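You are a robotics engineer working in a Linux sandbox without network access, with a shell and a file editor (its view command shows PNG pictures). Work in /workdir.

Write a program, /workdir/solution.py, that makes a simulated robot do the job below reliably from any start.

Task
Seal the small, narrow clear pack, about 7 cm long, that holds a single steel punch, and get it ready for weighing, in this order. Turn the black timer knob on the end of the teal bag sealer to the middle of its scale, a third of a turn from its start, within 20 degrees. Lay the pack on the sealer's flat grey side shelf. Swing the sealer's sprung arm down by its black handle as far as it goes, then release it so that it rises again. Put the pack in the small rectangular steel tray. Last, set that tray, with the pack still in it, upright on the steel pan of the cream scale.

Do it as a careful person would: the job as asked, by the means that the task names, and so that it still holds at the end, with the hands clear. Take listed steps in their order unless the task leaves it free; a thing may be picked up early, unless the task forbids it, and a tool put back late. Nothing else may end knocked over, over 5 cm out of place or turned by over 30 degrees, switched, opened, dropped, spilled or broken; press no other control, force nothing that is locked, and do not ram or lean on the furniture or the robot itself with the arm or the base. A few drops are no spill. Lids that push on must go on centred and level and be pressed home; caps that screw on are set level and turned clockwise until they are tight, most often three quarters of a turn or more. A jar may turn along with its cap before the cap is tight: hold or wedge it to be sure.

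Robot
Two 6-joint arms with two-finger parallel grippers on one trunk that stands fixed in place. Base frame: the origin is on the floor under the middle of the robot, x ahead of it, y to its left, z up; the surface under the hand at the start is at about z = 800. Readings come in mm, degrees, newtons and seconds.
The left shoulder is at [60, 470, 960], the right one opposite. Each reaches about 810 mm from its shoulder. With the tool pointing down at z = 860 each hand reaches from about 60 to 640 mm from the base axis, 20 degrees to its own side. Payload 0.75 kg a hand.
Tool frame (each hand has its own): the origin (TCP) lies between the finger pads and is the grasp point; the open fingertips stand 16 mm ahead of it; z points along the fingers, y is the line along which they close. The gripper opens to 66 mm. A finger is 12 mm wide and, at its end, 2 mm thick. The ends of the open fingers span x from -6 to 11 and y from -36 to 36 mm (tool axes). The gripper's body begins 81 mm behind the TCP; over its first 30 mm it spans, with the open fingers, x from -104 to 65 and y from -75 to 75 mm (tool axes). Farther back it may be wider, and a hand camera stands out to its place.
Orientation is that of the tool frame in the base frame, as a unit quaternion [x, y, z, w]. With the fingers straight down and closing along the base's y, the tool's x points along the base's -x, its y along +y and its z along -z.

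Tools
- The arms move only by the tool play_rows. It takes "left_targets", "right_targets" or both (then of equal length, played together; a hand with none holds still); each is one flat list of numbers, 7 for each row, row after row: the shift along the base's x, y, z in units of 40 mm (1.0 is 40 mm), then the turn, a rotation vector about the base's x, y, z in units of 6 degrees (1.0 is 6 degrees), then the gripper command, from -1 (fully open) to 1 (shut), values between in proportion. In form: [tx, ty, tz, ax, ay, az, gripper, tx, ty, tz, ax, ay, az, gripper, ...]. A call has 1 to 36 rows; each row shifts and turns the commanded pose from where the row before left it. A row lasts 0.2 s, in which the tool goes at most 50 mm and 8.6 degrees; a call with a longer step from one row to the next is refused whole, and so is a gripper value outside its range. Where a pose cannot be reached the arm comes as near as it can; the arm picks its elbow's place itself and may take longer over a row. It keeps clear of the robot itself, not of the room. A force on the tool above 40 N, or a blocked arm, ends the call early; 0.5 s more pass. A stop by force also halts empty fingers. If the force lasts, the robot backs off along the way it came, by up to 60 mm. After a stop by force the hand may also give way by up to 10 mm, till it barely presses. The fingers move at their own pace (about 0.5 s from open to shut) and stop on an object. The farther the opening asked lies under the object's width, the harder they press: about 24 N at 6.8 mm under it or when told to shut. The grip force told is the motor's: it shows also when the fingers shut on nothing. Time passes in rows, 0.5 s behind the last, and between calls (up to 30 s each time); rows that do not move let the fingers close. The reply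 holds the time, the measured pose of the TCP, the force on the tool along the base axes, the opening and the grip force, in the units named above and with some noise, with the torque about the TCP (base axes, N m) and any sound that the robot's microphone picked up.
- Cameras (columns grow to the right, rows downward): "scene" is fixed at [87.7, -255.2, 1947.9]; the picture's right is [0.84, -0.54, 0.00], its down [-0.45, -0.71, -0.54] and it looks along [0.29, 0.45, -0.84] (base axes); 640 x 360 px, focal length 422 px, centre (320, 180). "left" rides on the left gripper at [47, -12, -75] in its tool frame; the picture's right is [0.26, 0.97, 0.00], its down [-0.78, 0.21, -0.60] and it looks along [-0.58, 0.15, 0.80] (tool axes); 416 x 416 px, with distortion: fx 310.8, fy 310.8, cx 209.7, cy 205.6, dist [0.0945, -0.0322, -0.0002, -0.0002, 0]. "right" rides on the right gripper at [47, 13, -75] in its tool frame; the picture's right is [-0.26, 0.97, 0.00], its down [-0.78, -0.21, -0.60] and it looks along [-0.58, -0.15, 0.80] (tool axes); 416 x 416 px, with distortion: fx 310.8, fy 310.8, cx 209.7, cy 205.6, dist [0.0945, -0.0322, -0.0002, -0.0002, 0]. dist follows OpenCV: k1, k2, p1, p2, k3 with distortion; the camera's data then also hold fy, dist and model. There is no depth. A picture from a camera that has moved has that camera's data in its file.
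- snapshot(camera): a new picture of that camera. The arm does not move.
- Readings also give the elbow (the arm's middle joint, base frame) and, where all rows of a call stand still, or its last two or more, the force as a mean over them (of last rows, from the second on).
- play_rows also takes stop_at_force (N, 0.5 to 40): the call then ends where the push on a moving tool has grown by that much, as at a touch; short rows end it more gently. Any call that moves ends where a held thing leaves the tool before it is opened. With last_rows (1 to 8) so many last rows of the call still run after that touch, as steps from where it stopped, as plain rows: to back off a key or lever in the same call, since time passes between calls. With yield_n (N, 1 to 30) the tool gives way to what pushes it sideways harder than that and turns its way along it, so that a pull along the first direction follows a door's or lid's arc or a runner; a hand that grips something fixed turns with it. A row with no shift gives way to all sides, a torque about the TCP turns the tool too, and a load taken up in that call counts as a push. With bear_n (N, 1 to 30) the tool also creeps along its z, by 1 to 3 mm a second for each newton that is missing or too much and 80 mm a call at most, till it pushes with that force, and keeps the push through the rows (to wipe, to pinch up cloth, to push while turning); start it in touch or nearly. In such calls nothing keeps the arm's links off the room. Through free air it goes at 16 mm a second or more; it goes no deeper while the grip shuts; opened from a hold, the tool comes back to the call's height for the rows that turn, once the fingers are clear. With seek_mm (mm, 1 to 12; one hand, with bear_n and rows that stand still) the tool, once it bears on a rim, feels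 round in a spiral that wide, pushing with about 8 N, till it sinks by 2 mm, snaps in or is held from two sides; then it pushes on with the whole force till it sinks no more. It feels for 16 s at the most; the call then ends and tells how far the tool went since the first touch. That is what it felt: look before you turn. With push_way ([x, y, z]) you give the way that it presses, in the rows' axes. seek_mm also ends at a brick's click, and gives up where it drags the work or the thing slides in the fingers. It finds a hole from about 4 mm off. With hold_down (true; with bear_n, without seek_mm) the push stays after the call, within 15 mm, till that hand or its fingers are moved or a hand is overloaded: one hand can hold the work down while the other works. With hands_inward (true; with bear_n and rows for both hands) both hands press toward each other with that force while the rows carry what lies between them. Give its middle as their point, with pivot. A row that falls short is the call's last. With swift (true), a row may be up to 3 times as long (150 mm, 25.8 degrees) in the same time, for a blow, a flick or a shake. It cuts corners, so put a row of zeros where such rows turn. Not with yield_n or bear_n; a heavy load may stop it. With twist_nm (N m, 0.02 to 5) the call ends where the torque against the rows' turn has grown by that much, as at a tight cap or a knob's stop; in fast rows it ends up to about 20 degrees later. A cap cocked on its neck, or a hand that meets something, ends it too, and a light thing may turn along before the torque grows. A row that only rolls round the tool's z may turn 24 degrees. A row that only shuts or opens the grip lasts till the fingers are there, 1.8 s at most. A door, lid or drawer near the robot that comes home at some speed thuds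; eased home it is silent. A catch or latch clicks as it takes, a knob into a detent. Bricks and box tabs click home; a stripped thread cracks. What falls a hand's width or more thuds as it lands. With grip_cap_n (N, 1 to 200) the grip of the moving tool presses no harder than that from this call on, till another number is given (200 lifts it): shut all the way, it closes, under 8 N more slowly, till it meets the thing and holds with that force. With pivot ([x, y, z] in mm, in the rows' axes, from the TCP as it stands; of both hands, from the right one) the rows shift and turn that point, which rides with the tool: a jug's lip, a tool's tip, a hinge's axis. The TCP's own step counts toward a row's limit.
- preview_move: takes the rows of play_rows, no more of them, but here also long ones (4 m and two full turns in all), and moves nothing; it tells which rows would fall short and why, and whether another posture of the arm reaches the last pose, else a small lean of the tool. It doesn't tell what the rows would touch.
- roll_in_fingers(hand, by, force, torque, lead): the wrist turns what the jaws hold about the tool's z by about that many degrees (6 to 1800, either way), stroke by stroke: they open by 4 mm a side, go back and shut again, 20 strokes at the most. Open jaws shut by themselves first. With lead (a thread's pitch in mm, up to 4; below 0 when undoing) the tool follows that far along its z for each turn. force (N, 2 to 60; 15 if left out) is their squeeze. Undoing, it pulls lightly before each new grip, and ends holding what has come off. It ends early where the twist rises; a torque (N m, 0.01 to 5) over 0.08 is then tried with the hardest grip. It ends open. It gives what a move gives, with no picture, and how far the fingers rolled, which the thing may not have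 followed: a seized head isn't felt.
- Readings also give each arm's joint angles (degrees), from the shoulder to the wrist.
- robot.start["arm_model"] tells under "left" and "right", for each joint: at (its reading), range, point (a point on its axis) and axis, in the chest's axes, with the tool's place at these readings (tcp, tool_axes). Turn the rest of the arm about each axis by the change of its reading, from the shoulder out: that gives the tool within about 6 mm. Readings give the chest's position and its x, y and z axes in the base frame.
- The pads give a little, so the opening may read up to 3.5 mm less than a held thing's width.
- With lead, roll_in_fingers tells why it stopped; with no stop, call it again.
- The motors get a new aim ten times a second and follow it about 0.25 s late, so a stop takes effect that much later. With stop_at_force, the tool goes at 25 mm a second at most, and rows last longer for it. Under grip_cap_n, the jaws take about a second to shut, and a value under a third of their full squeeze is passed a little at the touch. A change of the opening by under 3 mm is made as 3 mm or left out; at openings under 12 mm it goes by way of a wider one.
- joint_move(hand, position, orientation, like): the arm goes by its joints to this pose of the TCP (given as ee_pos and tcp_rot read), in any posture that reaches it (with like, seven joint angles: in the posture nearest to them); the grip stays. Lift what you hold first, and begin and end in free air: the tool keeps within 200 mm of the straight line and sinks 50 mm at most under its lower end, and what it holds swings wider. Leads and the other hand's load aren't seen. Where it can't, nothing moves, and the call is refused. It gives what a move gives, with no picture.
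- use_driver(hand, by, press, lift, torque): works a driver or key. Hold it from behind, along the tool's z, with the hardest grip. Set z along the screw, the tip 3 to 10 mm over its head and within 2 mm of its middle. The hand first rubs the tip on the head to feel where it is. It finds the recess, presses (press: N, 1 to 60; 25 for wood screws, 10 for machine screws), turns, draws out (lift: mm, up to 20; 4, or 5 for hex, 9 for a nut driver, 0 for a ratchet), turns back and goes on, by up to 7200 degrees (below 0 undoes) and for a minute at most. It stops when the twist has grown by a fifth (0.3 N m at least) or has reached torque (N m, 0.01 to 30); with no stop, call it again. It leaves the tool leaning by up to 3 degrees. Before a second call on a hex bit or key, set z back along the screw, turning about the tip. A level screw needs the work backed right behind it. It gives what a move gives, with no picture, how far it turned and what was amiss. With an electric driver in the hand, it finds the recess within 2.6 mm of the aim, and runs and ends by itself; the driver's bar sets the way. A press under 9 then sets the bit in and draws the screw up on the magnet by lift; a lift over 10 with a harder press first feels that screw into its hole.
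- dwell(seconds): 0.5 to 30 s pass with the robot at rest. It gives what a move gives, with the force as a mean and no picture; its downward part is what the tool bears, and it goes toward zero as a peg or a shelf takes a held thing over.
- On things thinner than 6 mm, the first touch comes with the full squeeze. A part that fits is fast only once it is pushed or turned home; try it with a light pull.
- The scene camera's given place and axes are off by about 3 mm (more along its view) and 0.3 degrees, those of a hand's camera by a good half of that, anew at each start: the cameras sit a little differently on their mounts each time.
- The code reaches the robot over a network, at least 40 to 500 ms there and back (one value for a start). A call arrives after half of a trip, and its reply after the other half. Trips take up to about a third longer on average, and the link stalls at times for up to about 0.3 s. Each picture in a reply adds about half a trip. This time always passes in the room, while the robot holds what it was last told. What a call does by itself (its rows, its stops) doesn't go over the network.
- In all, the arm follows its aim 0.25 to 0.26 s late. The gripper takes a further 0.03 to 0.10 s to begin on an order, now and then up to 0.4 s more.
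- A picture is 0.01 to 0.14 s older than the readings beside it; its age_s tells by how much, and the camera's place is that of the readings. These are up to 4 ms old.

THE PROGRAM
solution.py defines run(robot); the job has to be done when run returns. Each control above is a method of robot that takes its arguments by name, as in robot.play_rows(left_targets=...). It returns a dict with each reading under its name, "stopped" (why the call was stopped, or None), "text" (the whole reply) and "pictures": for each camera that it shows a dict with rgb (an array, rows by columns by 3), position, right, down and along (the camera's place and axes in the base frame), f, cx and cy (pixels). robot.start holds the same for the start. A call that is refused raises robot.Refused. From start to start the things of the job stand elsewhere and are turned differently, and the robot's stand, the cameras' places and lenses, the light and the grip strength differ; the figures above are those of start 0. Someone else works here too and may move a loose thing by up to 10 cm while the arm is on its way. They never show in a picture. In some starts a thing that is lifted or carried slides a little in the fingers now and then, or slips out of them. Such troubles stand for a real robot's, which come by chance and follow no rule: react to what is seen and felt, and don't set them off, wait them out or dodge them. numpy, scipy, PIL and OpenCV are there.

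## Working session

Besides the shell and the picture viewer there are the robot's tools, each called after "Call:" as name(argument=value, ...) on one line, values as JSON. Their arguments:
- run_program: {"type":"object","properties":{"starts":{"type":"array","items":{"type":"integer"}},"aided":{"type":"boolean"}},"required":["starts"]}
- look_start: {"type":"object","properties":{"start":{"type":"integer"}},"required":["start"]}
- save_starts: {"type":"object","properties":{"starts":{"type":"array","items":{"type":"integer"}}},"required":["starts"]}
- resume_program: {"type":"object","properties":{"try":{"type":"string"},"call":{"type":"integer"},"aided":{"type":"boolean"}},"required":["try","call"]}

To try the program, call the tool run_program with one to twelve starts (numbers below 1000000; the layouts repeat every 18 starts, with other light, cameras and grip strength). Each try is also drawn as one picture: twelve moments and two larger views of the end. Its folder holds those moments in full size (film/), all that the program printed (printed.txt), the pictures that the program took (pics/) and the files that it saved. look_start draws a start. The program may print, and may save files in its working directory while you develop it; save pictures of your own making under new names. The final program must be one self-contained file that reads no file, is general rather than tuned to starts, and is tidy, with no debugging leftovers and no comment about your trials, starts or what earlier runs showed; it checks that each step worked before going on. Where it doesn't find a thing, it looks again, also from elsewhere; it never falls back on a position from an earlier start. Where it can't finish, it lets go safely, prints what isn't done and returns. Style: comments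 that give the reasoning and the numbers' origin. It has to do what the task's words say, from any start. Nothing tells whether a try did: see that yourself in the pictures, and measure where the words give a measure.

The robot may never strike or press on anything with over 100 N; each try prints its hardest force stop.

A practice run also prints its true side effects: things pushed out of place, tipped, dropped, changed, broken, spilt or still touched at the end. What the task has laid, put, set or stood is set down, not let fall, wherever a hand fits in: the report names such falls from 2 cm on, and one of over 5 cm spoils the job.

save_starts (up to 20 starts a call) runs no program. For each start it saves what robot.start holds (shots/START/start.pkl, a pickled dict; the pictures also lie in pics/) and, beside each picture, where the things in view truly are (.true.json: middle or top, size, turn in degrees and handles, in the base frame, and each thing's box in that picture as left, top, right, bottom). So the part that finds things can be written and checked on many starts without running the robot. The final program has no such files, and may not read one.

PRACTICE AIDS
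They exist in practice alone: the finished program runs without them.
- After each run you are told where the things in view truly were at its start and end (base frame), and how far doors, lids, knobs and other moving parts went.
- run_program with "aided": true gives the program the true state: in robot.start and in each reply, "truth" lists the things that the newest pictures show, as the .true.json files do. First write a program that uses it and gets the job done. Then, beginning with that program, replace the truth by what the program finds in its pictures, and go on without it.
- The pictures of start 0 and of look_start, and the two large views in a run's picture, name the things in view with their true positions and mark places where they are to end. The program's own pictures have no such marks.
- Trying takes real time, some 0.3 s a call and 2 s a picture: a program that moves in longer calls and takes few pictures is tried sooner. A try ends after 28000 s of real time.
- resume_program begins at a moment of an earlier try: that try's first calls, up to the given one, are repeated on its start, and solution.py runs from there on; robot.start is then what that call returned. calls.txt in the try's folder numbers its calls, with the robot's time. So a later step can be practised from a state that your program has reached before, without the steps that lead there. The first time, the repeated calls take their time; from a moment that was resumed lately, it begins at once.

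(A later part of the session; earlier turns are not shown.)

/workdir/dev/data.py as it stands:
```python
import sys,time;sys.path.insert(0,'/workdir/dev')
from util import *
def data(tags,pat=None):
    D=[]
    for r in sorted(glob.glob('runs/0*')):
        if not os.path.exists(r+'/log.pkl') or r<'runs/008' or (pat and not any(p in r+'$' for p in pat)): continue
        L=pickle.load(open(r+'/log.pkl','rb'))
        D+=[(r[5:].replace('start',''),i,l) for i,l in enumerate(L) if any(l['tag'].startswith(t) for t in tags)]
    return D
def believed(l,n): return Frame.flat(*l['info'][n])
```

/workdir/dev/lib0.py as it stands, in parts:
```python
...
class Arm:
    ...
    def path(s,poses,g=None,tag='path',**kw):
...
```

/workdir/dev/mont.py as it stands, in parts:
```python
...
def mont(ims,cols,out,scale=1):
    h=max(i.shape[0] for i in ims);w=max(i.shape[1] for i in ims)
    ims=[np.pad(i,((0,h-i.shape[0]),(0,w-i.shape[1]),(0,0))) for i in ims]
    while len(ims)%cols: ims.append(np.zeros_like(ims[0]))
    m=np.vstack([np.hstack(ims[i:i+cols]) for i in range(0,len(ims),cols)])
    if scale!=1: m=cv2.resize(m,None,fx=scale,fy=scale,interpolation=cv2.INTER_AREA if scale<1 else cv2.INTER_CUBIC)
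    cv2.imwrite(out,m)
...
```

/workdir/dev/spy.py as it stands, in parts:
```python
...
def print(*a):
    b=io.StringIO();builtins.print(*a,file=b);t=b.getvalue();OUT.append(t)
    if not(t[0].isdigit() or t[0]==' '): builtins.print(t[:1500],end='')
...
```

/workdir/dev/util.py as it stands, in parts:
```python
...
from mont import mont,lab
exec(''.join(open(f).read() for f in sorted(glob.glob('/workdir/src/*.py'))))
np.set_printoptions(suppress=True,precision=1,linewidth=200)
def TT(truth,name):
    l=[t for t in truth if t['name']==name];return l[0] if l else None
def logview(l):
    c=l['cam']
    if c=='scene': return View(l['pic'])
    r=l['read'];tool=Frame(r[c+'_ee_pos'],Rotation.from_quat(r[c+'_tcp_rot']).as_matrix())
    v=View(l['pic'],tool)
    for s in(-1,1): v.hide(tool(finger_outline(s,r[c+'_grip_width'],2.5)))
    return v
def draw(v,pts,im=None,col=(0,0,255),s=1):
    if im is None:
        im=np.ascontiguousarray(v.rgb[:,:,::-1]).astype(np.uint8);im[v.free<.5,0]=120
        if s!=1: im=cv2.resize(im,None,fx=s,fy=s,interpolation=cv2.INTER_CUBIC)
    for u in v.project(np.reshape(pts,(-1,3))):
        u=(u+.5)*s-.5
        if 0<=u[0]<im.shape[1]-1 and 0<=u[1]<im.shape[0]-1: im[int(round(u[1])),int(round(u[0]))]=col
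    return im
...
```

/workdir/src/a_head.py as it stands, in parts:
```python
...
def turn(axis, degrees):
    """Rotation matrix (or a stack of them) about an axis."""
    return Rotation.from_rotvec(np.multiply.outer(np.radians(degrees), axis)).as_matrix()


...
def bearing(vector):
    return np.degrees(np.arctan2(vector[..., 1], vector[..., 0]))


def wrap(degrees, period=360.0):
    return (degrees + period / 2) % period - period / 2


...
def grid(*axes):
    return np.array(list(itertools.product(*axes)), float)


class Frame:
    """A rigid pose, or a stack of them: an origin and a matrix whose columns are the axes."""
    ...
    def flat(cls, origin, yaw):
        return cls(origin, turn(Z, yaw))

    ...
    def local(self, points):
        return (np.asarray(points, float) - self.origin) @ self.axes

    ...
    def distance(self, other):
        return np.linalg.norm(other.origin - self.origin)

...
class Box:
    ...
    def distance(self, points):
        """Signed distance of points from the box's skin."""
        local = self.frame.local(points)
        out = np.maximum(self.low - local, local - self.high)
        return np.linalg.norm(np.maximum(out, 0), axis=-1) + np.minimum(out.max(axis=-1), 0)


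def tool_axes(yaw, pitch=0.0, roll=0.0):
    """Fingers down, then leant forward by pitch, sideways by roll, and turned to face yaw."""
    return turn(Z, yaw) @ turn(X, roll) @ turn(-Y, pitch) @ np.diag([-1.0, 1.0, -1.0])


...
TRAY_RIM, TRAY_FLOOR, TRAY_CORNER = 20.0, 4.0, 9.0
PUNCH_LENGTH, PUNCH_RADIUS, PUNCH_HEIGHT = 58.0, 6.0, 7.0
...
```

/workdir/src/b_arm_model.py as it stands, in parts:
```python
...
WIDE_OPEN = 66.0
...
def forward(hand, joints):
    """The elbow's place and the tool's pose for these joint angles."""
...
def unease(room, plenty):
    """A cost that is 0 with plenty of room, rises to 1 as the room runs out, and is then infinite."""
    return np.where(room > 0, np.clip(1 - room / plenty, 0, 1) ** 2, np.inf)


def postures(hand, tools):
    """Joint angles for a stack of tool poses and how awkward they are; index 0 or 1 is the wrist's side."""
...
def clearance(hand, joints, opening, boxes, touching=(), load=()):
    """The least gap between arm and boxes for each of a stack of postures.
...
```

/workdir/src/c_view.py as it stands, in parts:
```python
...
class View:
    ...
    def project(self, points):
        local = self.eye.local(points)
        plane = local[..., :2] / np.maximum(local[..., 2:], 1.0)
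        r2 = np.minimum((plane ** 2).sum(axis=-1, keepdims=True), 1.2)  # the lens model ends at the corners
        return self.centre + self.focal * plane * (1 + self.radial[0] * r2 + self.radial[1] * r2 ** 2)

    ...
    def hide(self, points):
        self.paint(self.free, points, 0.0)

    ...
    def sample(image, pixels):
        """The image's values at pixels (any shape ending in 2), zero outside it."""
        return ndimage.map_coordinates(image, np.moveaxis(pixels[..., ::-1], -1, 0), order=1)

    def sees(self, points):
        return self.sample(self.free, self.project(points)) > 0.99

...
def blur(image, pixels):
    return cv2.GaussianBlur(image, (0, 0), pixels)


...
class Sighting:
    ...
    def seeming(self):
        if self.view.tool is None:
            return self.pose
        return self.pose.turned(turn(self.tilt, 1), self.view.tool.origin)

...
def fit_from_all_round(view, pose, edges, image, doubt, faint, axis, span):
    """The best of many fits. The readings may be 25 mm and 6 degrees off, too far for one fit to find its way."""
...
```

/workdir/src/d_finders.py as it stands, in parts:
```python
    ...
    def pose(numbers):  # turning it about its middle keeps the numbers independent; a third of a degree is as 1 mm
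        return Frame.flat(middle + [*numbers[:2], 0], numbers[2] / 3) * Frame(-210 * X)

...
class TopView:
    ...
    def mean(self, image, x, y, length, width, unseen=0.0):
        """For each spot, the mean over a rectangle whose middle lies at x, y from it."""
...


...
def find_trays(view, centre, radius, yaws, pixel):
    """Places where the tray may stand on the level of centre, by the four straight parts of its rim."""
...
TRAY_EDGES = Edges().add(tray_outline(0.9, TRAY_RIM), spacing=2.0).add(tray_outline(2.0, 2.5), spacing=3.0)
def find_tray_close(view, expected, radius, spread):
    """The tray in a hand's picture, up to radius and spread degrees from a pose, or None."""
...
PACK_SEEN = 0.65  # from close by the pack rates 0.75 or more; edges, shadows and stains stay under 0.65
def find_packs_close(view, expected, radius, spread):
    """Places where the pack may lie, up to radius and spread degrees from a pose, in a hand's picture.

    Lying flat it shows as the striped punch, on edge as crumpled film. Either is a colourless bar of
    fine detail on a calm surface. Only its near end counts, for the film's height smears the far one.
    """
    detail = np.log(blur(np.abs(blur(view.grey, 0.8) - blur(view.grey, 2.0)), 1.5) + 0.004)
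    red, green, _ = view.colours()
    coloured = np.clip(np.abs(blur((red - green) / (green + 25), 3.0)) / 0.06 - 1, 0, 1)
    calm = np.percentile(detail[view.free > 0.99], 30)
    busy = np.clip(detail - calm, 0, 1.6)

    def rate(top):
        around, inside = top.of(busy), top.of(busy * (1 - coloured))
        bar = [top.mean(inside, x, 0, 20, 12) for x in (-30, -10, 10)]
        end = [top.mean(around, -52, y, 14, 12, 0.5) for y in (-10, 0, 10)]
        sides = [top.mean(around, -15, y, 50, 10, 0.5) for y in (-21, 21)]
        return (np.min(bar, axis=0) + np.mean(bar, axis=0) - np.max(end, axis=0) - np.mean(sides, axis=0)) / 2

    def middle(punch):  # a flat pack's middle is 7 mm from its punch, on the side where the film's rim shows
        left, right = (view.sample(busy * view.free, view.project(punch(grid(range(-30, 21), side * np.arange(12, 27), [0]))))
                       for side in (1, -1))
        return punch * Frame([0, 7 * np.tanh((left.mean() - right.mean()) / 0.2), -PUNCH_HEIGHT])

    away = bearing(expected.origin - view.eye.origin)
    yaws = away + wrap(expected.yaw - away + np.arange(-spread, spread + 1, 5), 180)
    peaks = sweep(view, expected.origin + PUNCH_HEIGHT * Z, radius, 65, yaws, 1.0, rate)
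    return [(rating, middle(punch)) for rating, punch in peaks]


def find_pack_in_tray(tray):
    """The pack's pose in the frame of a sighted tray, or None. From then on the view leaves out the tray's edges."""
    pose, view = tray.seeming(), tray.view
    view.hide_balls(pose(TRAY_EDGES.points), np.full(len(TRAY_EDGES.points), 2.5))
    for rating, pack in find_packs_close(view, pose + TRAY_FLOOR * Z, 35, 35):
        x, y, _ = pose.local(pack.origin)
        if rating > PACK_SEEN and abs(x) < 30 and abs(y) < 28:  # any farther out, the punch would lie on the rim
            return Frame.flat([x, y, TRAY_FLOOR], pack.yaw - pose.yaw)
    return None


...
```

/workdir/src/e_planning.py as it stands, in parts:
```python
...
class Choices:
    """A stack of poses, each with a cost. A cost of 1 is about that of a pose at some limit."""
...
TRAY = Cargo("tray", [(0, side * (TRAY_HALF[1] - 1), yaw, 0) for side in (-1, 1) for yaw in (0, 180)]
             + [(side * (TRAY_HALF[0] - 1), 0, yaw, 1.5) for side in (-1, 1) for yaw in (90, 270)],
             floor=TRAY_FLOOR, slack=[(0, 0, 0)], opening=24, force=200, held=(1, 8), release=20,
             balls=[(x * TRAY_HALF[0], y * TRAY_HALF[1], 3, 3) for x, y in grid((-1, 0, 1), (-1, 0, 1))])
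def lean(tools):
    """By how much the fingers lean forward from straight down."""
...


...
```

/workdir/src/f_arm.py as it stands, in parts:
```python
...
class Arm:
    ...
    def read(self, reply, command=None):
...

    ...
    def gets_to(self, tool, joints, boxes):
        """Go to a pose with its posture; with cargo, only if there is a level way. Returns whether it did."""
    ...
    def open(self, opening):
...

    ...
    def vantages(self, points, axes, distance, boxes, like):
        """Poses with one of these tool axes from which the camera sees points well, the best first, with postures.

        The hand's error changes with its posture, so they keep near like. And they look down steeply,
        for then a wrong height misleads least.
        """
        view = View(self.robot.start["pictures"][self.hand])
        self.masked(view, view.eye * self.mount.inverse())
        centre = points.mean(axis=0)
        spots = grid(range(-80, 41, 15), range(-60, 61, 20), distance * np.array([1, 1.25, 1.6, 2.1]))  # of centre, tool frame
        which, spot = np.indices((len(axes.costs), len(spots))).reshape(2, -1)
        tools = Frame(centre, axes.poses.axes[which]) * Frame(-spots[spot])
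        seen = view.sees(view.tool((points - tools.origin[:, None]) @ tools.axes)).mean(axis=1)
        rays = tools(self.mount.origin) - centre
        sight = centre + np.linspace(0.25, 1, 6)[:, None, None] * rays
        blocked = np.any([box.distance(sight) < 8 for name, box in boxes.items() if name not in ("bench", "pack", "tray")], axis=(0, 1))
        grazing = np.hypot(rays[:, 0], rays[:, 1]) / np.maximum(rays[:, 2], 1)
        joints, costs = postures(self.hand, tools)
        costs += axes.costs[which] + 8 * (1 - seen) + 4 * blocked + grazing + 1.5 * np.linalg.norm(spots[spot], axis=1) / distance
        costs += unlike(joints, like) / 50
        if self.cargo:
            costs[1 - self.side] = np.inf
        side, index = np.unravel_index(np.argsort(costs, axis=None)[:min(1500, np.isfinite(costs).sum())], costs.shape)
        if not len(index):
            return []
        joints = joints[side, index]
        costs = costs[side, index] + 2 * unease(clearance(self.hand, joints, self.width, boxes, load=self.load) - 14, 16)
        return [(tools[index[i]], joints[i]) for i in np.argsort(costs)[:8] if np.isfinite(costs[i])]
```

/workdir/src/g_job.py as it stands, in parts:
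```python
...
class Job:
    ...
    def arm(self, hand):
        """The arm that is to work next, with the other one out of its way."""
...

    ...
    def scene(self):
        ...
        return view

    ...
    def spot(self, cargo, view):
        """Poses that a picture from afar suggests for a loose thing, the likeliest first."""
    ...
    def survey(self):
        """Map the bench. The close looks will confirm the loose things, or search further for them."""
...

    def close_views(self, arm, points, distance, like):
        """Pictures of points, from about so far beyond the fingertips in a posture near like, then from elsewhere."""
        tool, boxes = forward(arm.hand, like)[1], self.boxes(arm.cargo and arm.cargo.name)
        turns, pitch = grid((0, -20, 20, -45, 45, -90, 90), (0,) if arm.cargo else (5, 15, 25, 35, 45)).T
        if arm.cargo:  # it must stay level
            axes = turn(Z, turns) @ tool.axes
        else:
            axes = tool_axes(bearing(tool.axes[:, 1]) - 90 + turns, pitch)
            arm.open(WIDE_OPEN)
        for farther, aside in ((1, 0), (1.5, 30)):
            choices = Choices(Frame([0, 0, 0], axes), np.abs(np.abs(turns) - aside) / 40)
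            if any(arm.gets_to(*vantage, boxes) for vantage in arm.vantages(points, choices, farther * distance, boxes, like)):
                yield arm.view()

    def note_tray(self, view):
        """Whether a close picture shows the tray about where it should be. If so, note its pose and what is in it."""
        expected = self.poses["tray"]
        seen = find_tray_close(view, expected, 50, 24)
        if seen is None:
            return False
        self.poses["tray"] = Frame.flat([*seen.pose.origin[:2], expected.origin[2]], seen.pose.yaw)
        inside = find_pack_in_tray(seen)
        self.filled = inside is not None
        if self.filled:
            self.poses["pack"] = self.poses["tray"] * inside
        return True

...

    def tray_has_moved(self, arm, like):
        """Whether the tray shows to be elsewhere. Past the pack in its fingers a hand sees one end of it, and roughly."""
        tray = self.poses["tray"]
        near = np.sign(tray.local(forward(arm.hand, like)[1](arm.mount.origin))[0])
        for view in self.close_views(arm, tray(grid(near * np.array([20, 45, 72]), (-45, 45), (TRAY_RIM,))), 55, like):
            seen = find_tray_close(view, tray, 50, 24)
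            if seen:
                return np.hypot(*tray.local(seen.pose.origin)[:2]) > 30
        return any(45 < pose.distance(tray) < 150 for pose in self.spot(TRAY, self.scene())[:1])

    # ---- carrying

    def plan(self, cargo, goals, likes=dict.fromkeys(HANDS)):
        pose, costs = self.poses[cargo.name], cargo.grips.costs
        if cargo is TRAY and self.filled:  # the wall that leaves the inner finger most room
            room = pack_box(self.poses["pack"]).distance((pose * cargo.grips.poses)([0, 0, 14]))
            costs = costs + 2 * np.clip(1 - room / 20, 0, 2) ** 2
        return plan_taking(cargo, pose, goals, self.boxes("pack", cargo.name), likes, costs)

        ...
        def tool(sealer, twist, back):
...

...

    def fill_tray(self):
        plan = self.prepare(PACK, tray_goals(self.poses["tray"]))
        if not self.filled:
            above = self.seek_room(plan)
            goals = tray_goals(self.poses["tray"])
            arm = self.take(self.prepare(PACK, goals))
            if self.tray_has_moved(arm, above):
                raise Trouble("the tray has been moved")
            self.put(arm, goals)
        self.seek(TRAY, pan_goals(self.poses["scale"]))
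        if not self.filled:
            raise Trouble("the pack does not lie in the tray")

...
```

View /workdir/pics/p0.png

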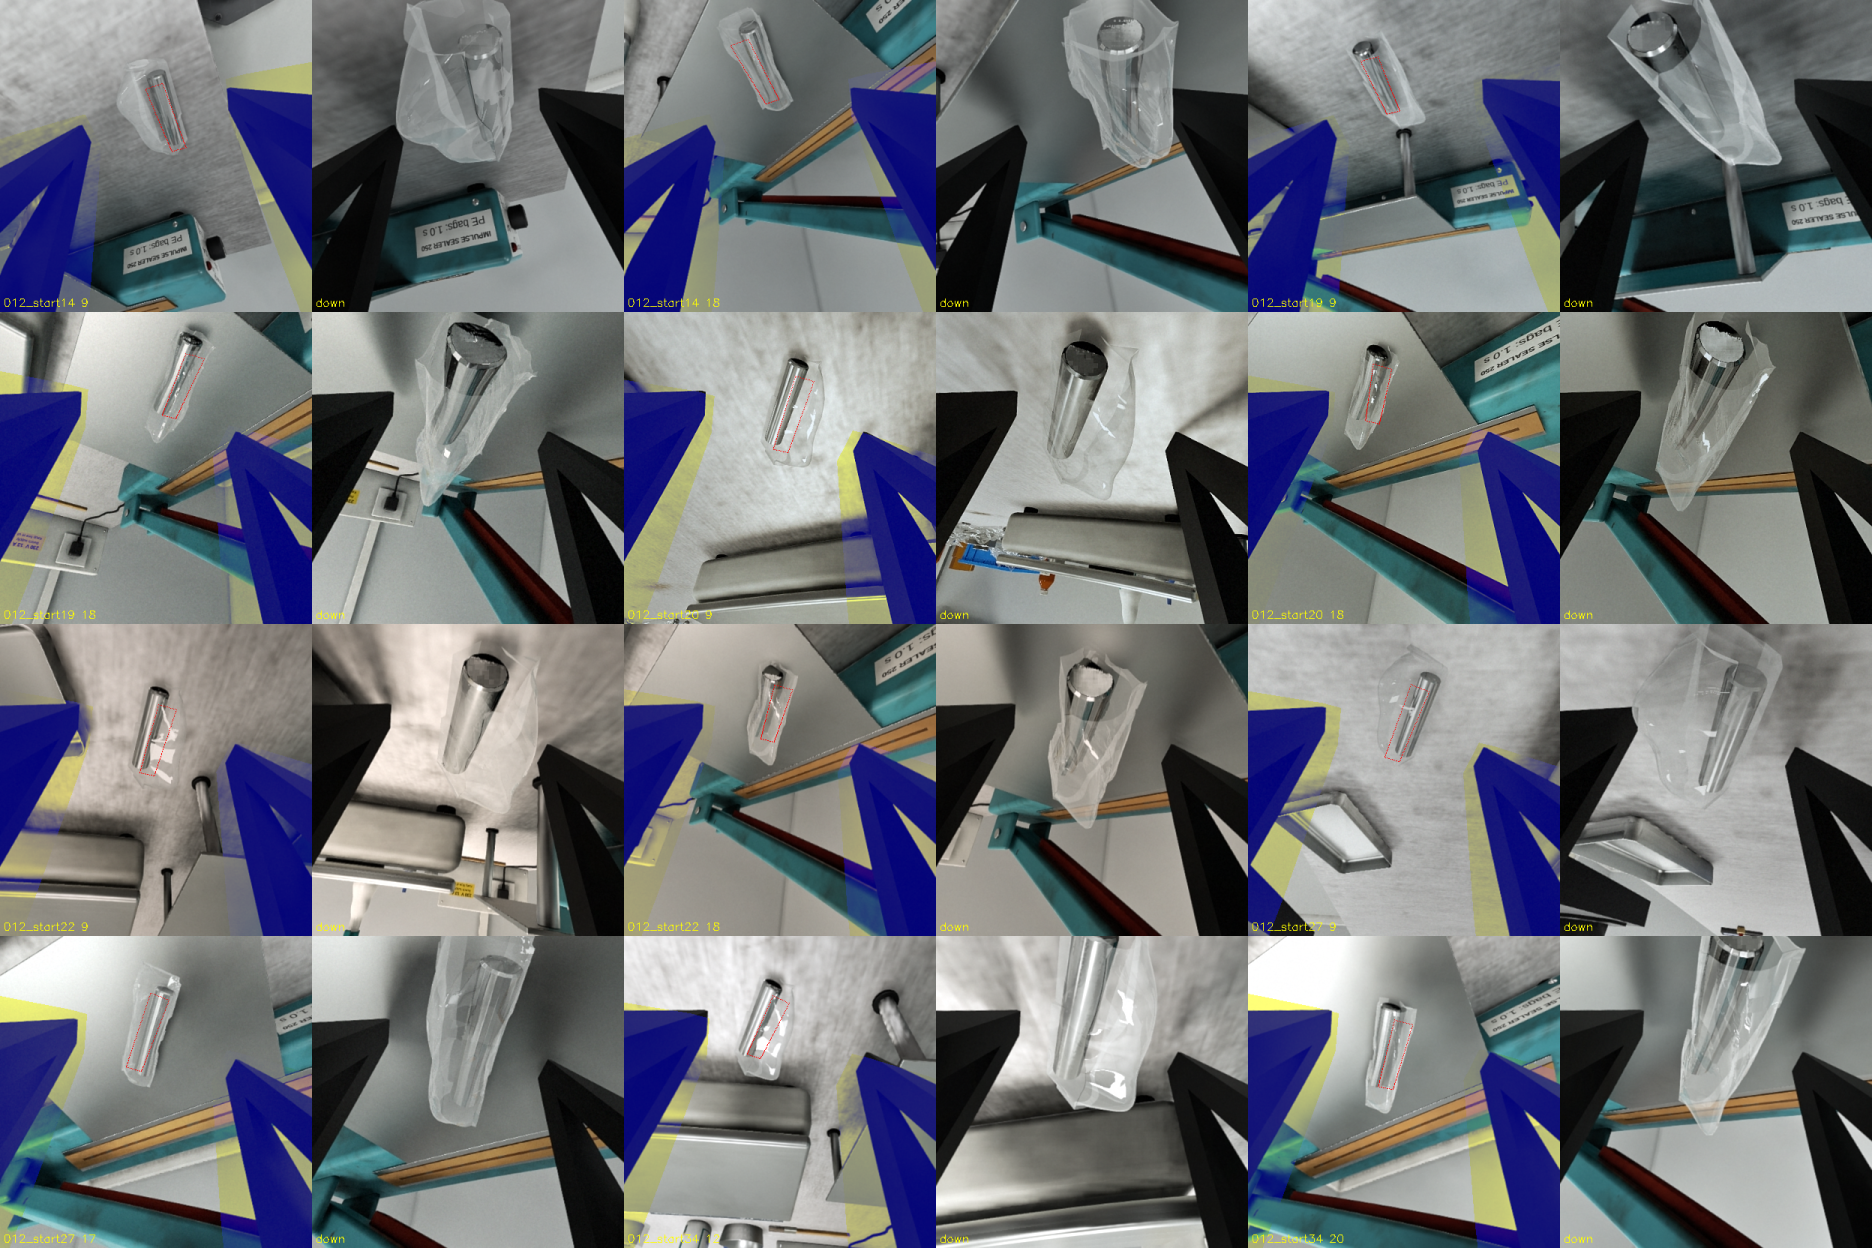

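```bash
cd /workdir; cat > dev/t.py <<'EOF'
import sys;sys.path.insert(0,'/workdir/dev')
from data import *
ims=[]
for r,i,l in data(['tray_has']):
    if l['cam']=='scene': continue
    v=logview(l);e=believed(l,'tray');t0=time.time()
    g=Frame(*l['info']['grip'][1:]);v.hide(v.tool(g.local(grid((-36, 36), (-12, 12), (3, 34)))))
    yaws = e.yaw + np.arange(-24, 25, 4)
    image, doubt = blur(v.grey, 0.8), np.array([20, 20, 8, 10, 3, 3, 0.01])
    rough = find_trays(v, e.origin, 50, yaws, 1.5)[:2]+[(0,e)]
    fits = [fit_from_all_round(v, pose, TRAY_EDGES, image, doubt, 0.05, v.eye.axes[:, 0], 25) for _,pose in rough]
    print(r,i,'seen %.2f'%v.sees(e(TRAY_EDGES.points)).mean(),'lean %.0f'%lean(v.tool),v.tool.local(e.origin),[('%.2f'%a,(p.origin-e.origin)[:2].round(),'%.2f'%s.support,(s.pose.origin-e.origin).round()) for (a,p),s in zip(rough,fits)])
    s=max(fits,key=lambda s:s.support)
    ims.append(lab(draw(v,s.seeming()(TRAY_EDGES.points))[:,:,::-1],f'{r} {i}'))
mont(ims,4,'pics/p0.png')
EOF
python3 dev/t.py
```

```text
012_14 21 seen 0.38 lean 35 [-17.9 -19.5  98.1] [('0.34', array([-18.,  13.]), '0.79', array([3., 4., 1.])), ('0.21', array([22., 45.]), '0.60', array([ 31.,  71., -10.])), ('0.00', array([0., 0.]), '0.73', array([ 17.,  -8., -32.]))]
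012_14 22 seen 0.46 lean 35 [-15.  -35.  122.4] [('0.40', array([-7., 11.]), '0.88', array([1., 8., 3.])), ('0.33', array([-29.,  30.]), '0.88', array([1., 9., 3.])), ('0.00', array([0., 0.]), '0.88', array([1., 9., 2.]))]
012_19 20 seen 0.49 lean 40 [-12.1  18.2 100.5] [('0.40', array([-15.,  20.]), '0.72', array([-4., 10., -5.])), ('0.31', array([ 1., -0.]), '0.83', array([-4.,  0.,  2.])), ('0.00', array([0., 0.]), '0.84', array([-4.,  0.,  2.]))]
012_19 21 seen 0.48 lean 40 [-14.2  33.5 123. ] [('0.40', array([-18.,  22.]), '0.85', array([ -6.,  -8., -26.])), ('0.23', array([-48.,   2.]), '0.64', array([-16.,  11.,   6.])), ('0.00', array([0., 0.]), '0.84', array([ 15.,  -4., -23.]))]
012_20 21 seen 0.43 lean 40 [-11.2  20.2  99.3] [('0.38', array([-9., 17.]), '0.76', array([ -7.,   3., -16.])), ('0.25', array([-14.,  44.]), '0.49', array([ -7.,  29., -28.])), ('0.00', array([0., 0.]), '0.75', array([ -7.,  -3., -18.]))]
012_20 22 seen 0.43 lean 40 [ -9.4  16.6 126.2] [('0.36', array([-0., 16.]), '0.82', array([ -5.,   7., -18.])), ('0.27', array([-4., 45.]), '0.64', array([-11.,  25., -13.])), ('0.00', array([0., 0.]), '0.97', array([ -4., -17.,  -8.]))]
012_22 20 seen 0.35 lean 30 [-20.9  18.8  96. ] [('0.34', array([-1., 13.]), '0.88', array([ -1.,  10., -18.])), ('0.29', array([-9., 38.]), '0.78', array([-1.,  1.,  2.])), ('0.00', array([0., 0.]), '0.87', array([ -1.,  10., -18.]))]
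012_27 20 seen 0.40 lean 15 [-13.1  19.8 101.6] [('0.33', array([-3., -3.]), '0.98', array([2., 2., 5.])), ('0.30', array([-13.,  35.]), '0.68', array([-9., 40.,  8.])), ('0.00', array([0., 0.]), '0.91', array([-1.,  1.,  3.]))]
012_34 23 seen 0.37 lean 30 [-18.6  30.9 128.6] [('0.33', array([ -7., -11.]), '0.69', array([ -3., -17.,  -5.])), ('0.28', array([-40.,  11.]), '0.52', array([-24.,   3., -19.])), ('0.00', array([0., 0.]), '0.71', array([-6., -4.,  4.]))]
012_34 24 seen 0.38 lean 30 [-18.6  30.9 128.6] [('0.33', array([-7., -9.]), '0.62', array([  6., -20., -35.])), ('0.28', array([-42.,   8.]), '0.56', array([-19.,   9., -14.])), ('0.00', array([0., 0.]), '0.72', array([-1., -4.,  7.]))]
```

View /workdir/pics/p0.png

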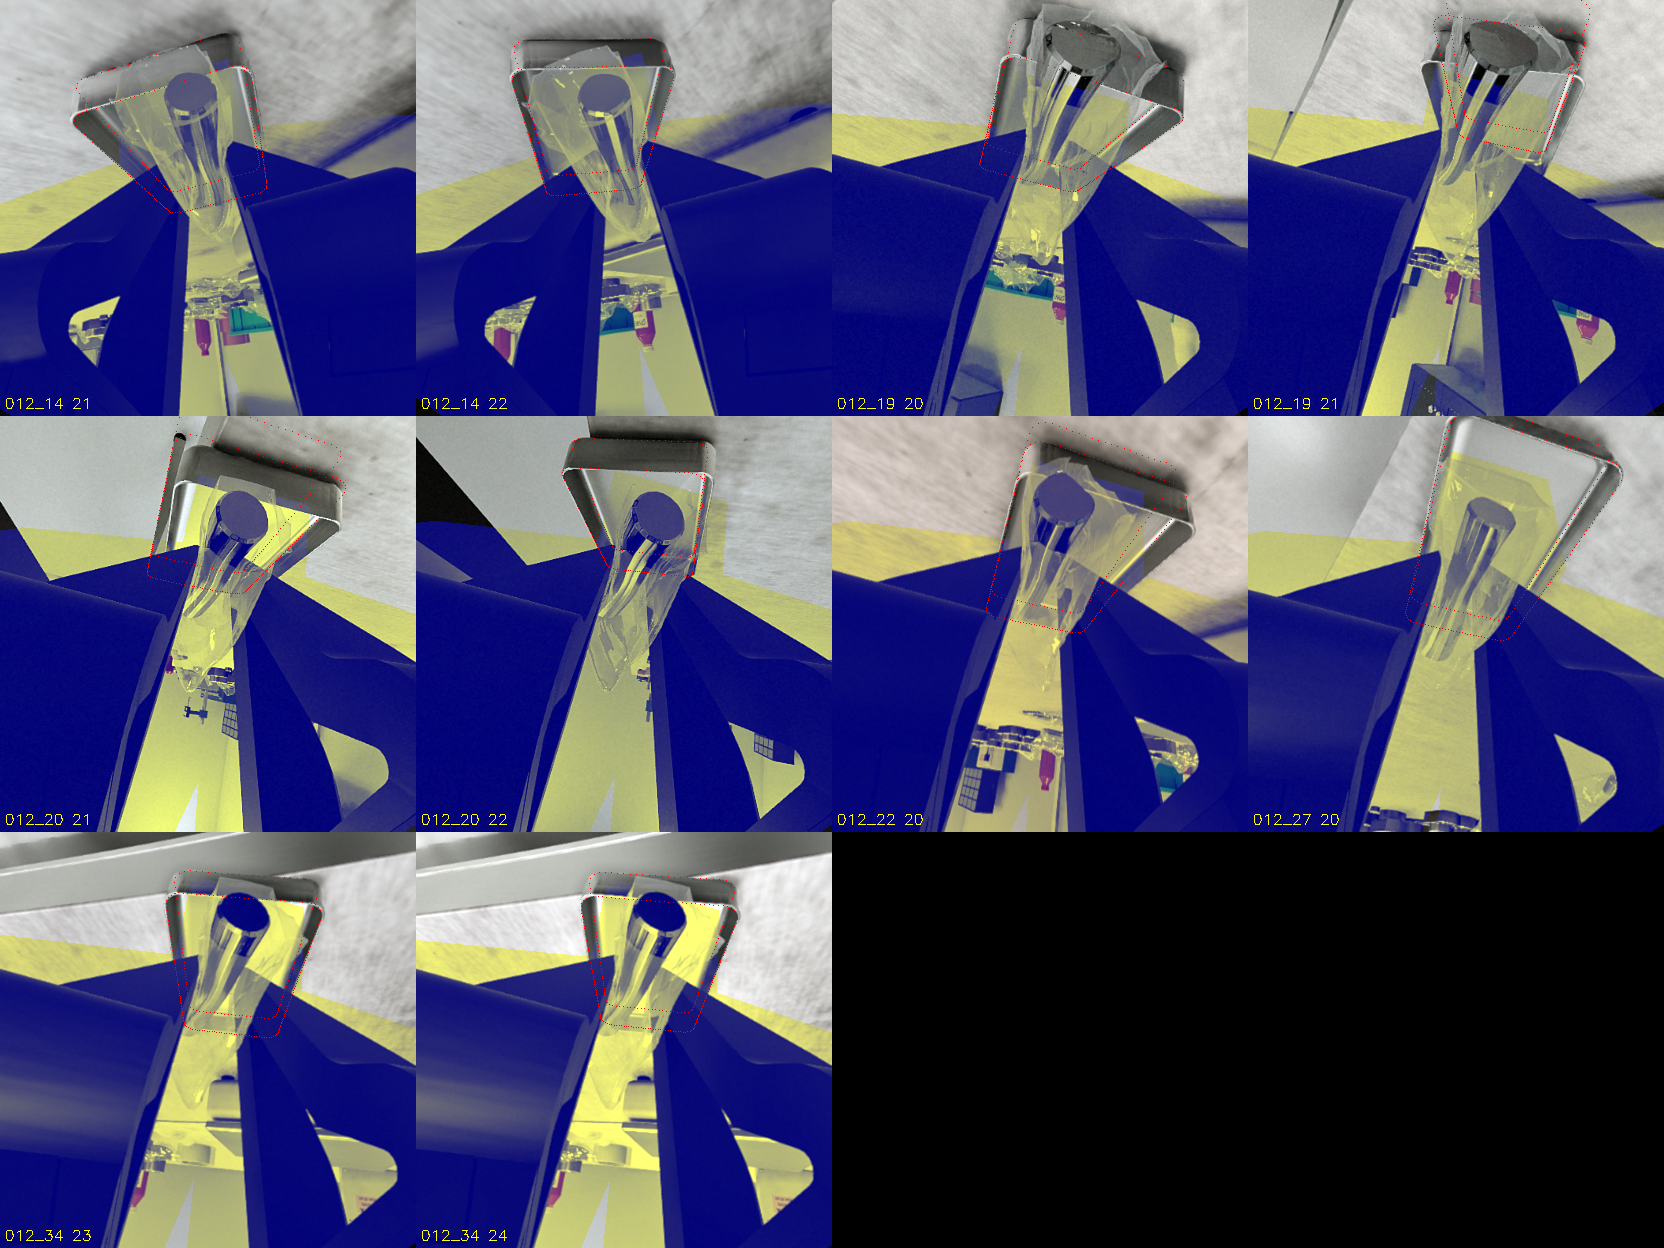

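```bash
cd /workdir; cat > dev/ed.py <<'EOF'
def sub(path, old, new):
    s=open(path).read()
    assert s.count(old)==1, (path, s.count(old), old[:70])
    open(path,'w').write(s.replace(old,new))
def cut(path, a, b, new):
    s=open(path).read();i=s.index(a);j=s.index(b,i) if b else len(s)
    open(path,'w').write(s[:i]+new+s[j:])
A,B,C,D,E,F,G=['/workdir/src/'+n+'.py' for n in('a_head','b_arm_model','c_view','d_finders','e_planning','f_arm','g_job')]
EOF
python3 - <<'EOF'
import sys;sys.path.insert(0,'dev')
from ed import *
sub(F,'grid((-36, 36), (-12, 12), (3, 34))','grid((-38, 38), (-17, 17), (0, 30))')
sub(F,'''        """Poses with one of these tool axes from which the camera sees points well, the best first, with postures.

        The hand's error changes with its posture, so they keep near like. And they look down steeply,
        for then a wrong height misleads least.
        """''','''        """Poses, well apart and with one of these tool axes, from which the camera sees points; each with its posture.

        The best come first. They keep near the posture like, since the hand's error changes with its posture,
        and they look down steeply, for then a wrong height misleads least.
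        """''')
sub(F,'range(-60, 61, 20), distance * np.array([1, 1.25, 1.6, 2.1]))','range(-80, 81, 20), distance * np.array([1, 1.25, 1.6, 2.1]))')
cut(F,'        side, index = np.unravel_index(np.argsort(costs, axis=None)',None,'''        side, index = np.unravel_index(np.argsort(costs, axis=None)[:min(3000, np.isfinite(costs).sum())], costs.shape)
        tools, joints = tools[index], joints[side, index]
        costs = costs[side, index] + 2 * unease(clearance(self.hand, joints, self.width, boxes, load=self.load) - 14, 16)
        while np.isfinite(costs).any():
            best = costs.argmin()
            yield tools[best], joints[best]
            costs[np.linalg.norm(tools.origin - tools.origin[best], axis=1) < 50] = np.inf
''')
cut(G,'    def close_views(','    def note_tray(','''    def close_views(self, arm, points, distance, like):
        """A picture of points, from about so far beyond the fingertips in a posture near like; then one from elsewhere."""
        tool, boxes = forward(arm.hand, like)[1], self.boxes(arm.cargo and arm.cargo.name)
        turns, pitch = grid((0, -20, 20, -45, 45, -90, 90), (0,) if arm.cargo else (5, 15, 25, 35, 45)).T
        if arm.cargo:  # it must stay level
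            axes = turn(Z, turns) @ tool.axes
        else:
            axes = tool_axes(bearing(tool.axes[:, 1]) - 90 + turns, pitch)
            arm.open(WIDE_OPEN)
        vantages = arm.vantages(points, Choices(Frame([0, 0, 0], axes), np.abs(turns) / 40), distance, boxes, like)
        return itertools.islice((arm.view() for vantage in vantages if arm.gets_to(*vantage, boxes)), 2)

''')
cut(G,'    def tray_has_moved(','    # ---- carrying','''    def tray_has_moved(self, arm, like, from_afar):
        """Whether the tray shows to be elsewhere, with the pack in hand; the scene camera had it at from_afar.

        Past the pack the hand sees only the tray's near end, which is enough to confirm its place but not to better it.
        """
        tray = self.poses["tray"]
        near = np.sign(tray.local(forward(arm.hand, like)[1](arm.mount.origin))[0])
        for view in self.close_views(arm, tray(grid(near * np.array([25, 72]), (-45, -15, 15, 45), (TRAY_RIM,))), 70, like):
            seen = find_tray_close(view, tray, 30, 12)
            if seen and np.hypot(*tray.local(seen.pose.origin)[:2]) < 20:
                return False
        return any(15 < pose.distance(from_afar) < 150 for pose in self.spot(TRAY, self.scene())[:1])

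''')
sub(G,'''    def fill_tray(self):
        plan =''','''    def fill_tray(self):
        self.survey()
        from_afar = self.poses["tray"]
        plan =''')
sub(G,'self.tray_has_moved(arm, above)','self.tray_has_moved(arm, above, from_afar)')
sub(D,'''    def middle(punch):  # a flat pack's middle is 7 mm from its punch, on the side where the film's rim shows
        left, right = (view.sample(busy * view.free, view.project(punch(grid(range(-30, 21), side * np.arange(12, 27), [0]))))
                       for side in (1, -1))
        return punch * Frame([0, 7 * np.tanh((left.mean() - right.mean()) / 0.2), -PUNCH_HEIGHT])
''','''    def middle(bar):
        # The bar ends 42 mm from its middle and the film about 27, but the foot of that end seems nearer
        # the lower the eye is. A flat pack's middle is 7 mm from its punch, on the side where the film's rim shows.
        back, _, above = bar.local(view.eye.origin)
        left, right = (view.sample(busy * view.free, view.project(bar(grid(range(-30, 21), side * np.arange(12, 27), [0]))))
                       for side in (1, -1))
        return bar * Frame([-15 + 6 * min(-back / above, 4), 7 * np.tanh((left.mean() - right.mean()) / 0.2), -PUNCH_HEIGHT])
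''')
sub(D,'[(rating, middle(punch)) for rating, punch in peaks]','[(rating, middle(bar)) for rating, bar in peaks]')
sub(D,'''        if rating > PACK_SEEN and abs(x) < 30 and abs(y) < 28:  # any farther out, the punch would lie on the rim''',
'''        # An empty tray rates under 0.4. Any farther out than this, the punch would lie on the rim.
        if rating > 0.55 and abs(x) < 33 and abs(y) < 28:''')
EOF
cat > dev/t.py <<'EOF'
import sys;sys.path.insert(0,'/workdir/dev')
from data import *
for r,i,l in data(['watch_tray'],['011','012']):
    if 'grip' in l['info']: continue
    v=logview(l);e=believed(l,'tray');s=find_tray_close(v,e,50,24)
    if not s: print(r,i,'no tray');continue
    T=TT(l['truth'],'small parts tray');P=TT(l['truth'],'wrapped punch');tf=Frame.flat(T['centre'],s.pose.yaw+wrap(T['yaw']-s.pose.yaw,180))
    p=find_pack_in_tray(s);away=np.sign(s.pose.local(v.eye.origin)[0])*-1
    t=tf.local(P['centre'])
    print(r,i,'true',t[:2]*away,'seen',p and p.origin[:2]*away,'err',p and ((p.origin-t)[:2]*away))
EOF
python3 dev/t.py
```

```text
011_12 25 true [-6.3 -3.1] seen [-4.   7.6] err [ 2.3 10.7]
011_12 26 true [-6.3 -3.1] seen [-4.   7.4] err [ 2.3 10.4]
011_12 27 true [-9.1 -3.9] seen [-11.1   7.2] err [-2.1 11.1]
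011_3 21 true [ 21.1 -10.9] seen [ 15.1 -14. ] err [-6.  -3.1]
011_3 22 true [ 21.1 -10.9] seen [ 15.2 -14.2] err [-6.  -3.3]
011_3 23 true [ 19.2 -10.7] seen [ 10.5 -13.3] err [-8.7 -2.7]
011_6 23 true [21.2 -1.4] seen [11.4 -1.6] err [-9.8 -0.2]
011_6 24 true [21.2 -1.4] seen [12.  -3.3] err [-9.2 -1.9]
011_6 25 true [20.2 -1. ] seen [11.5 -9.6] err [-8.7 -8.6]
012_14 17 true [-94.1 176.3] seen None err None
012_14 23 true [ 1.3 -2.9] seen [ 1.  -8.1] err [-0.2 -5.2]
012_14 24 true [ 1.3 -2.9] seen [ 0.4 -8.1] err [-0.8 -5.2]
012_14 25 true [-4.2  9.1] seen [-0.6 -2.5] err [  3.6 -11.5]
012_19 17 true [-107.1  247.2] seen None err None
012_19 22 true [-17.9   2.3] seen [-23.2  -3.9] err [-5.3 -6.2]
012_19 23 true [-17.9   2.3] seen [-23.1  -3.7] err [-5.2 -6. ]
012_19 24 true [-19.2   3.2] seen [-17.7  -5. ] err [ 1.5 -8.2]
012_20 17 true [-259.2  211.2] seen None err None
012_20 23 true [10.5  3.9] seen [5.8 0.2] err [-4.6 -3.7]
012_20 24 true [-10.5  -3.9] seen [-19.6 -11.2] err [-9.1 -7.3]
012_20 25 true [-12.7  -1.4] seen [-16.5 -10.3] err [-3.8 -8.9]
012_22 17 true [-187.9  146.5] seen None err None
012_22 21 true [-3.2 -0.1] seen [-5.3 -3. ] err [-2.1 -2.8]
012_22 22 true [-3.2 -0.1] seen [-5.3 -0.4] err [-2.2 -0.3]
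012_22 23 true [-3.6 -1.8] seen [-0.5  2. ] err [3.  3.8]
012_27 16 true [-244.4  275.9] seen None err None
012_27 21 true [-1.9  0.7] seen [-2.4  5.7] err [-0.5  5. ]
012_27 22 true [-1.9  0.7] seen [-2.8  7.2] err [-0.9  6.5]
012_27 23 true [-4.9 -0.7] seen [1.1 5.9] err [6.  6.6]
012_34 19 true [101.3 292.2] seen None err None
012_34 26 true [-4.4 -3.2] seen [-3.2 -6.7] err [ 1.2 -3.5]
012_34 27 true [-4.4 -3.2] seen [-5.7 -8.2] err [-1.3 -5. ]
012_34 28 true [-6.3 -0.5] seen [-6.7  1.4] err [-0.4  1.9]
```

```bash
cd /workdir; cat src/*.py dev/spy.py > solution.py; python3 -c "import solution"
```

```text
(no output)
```

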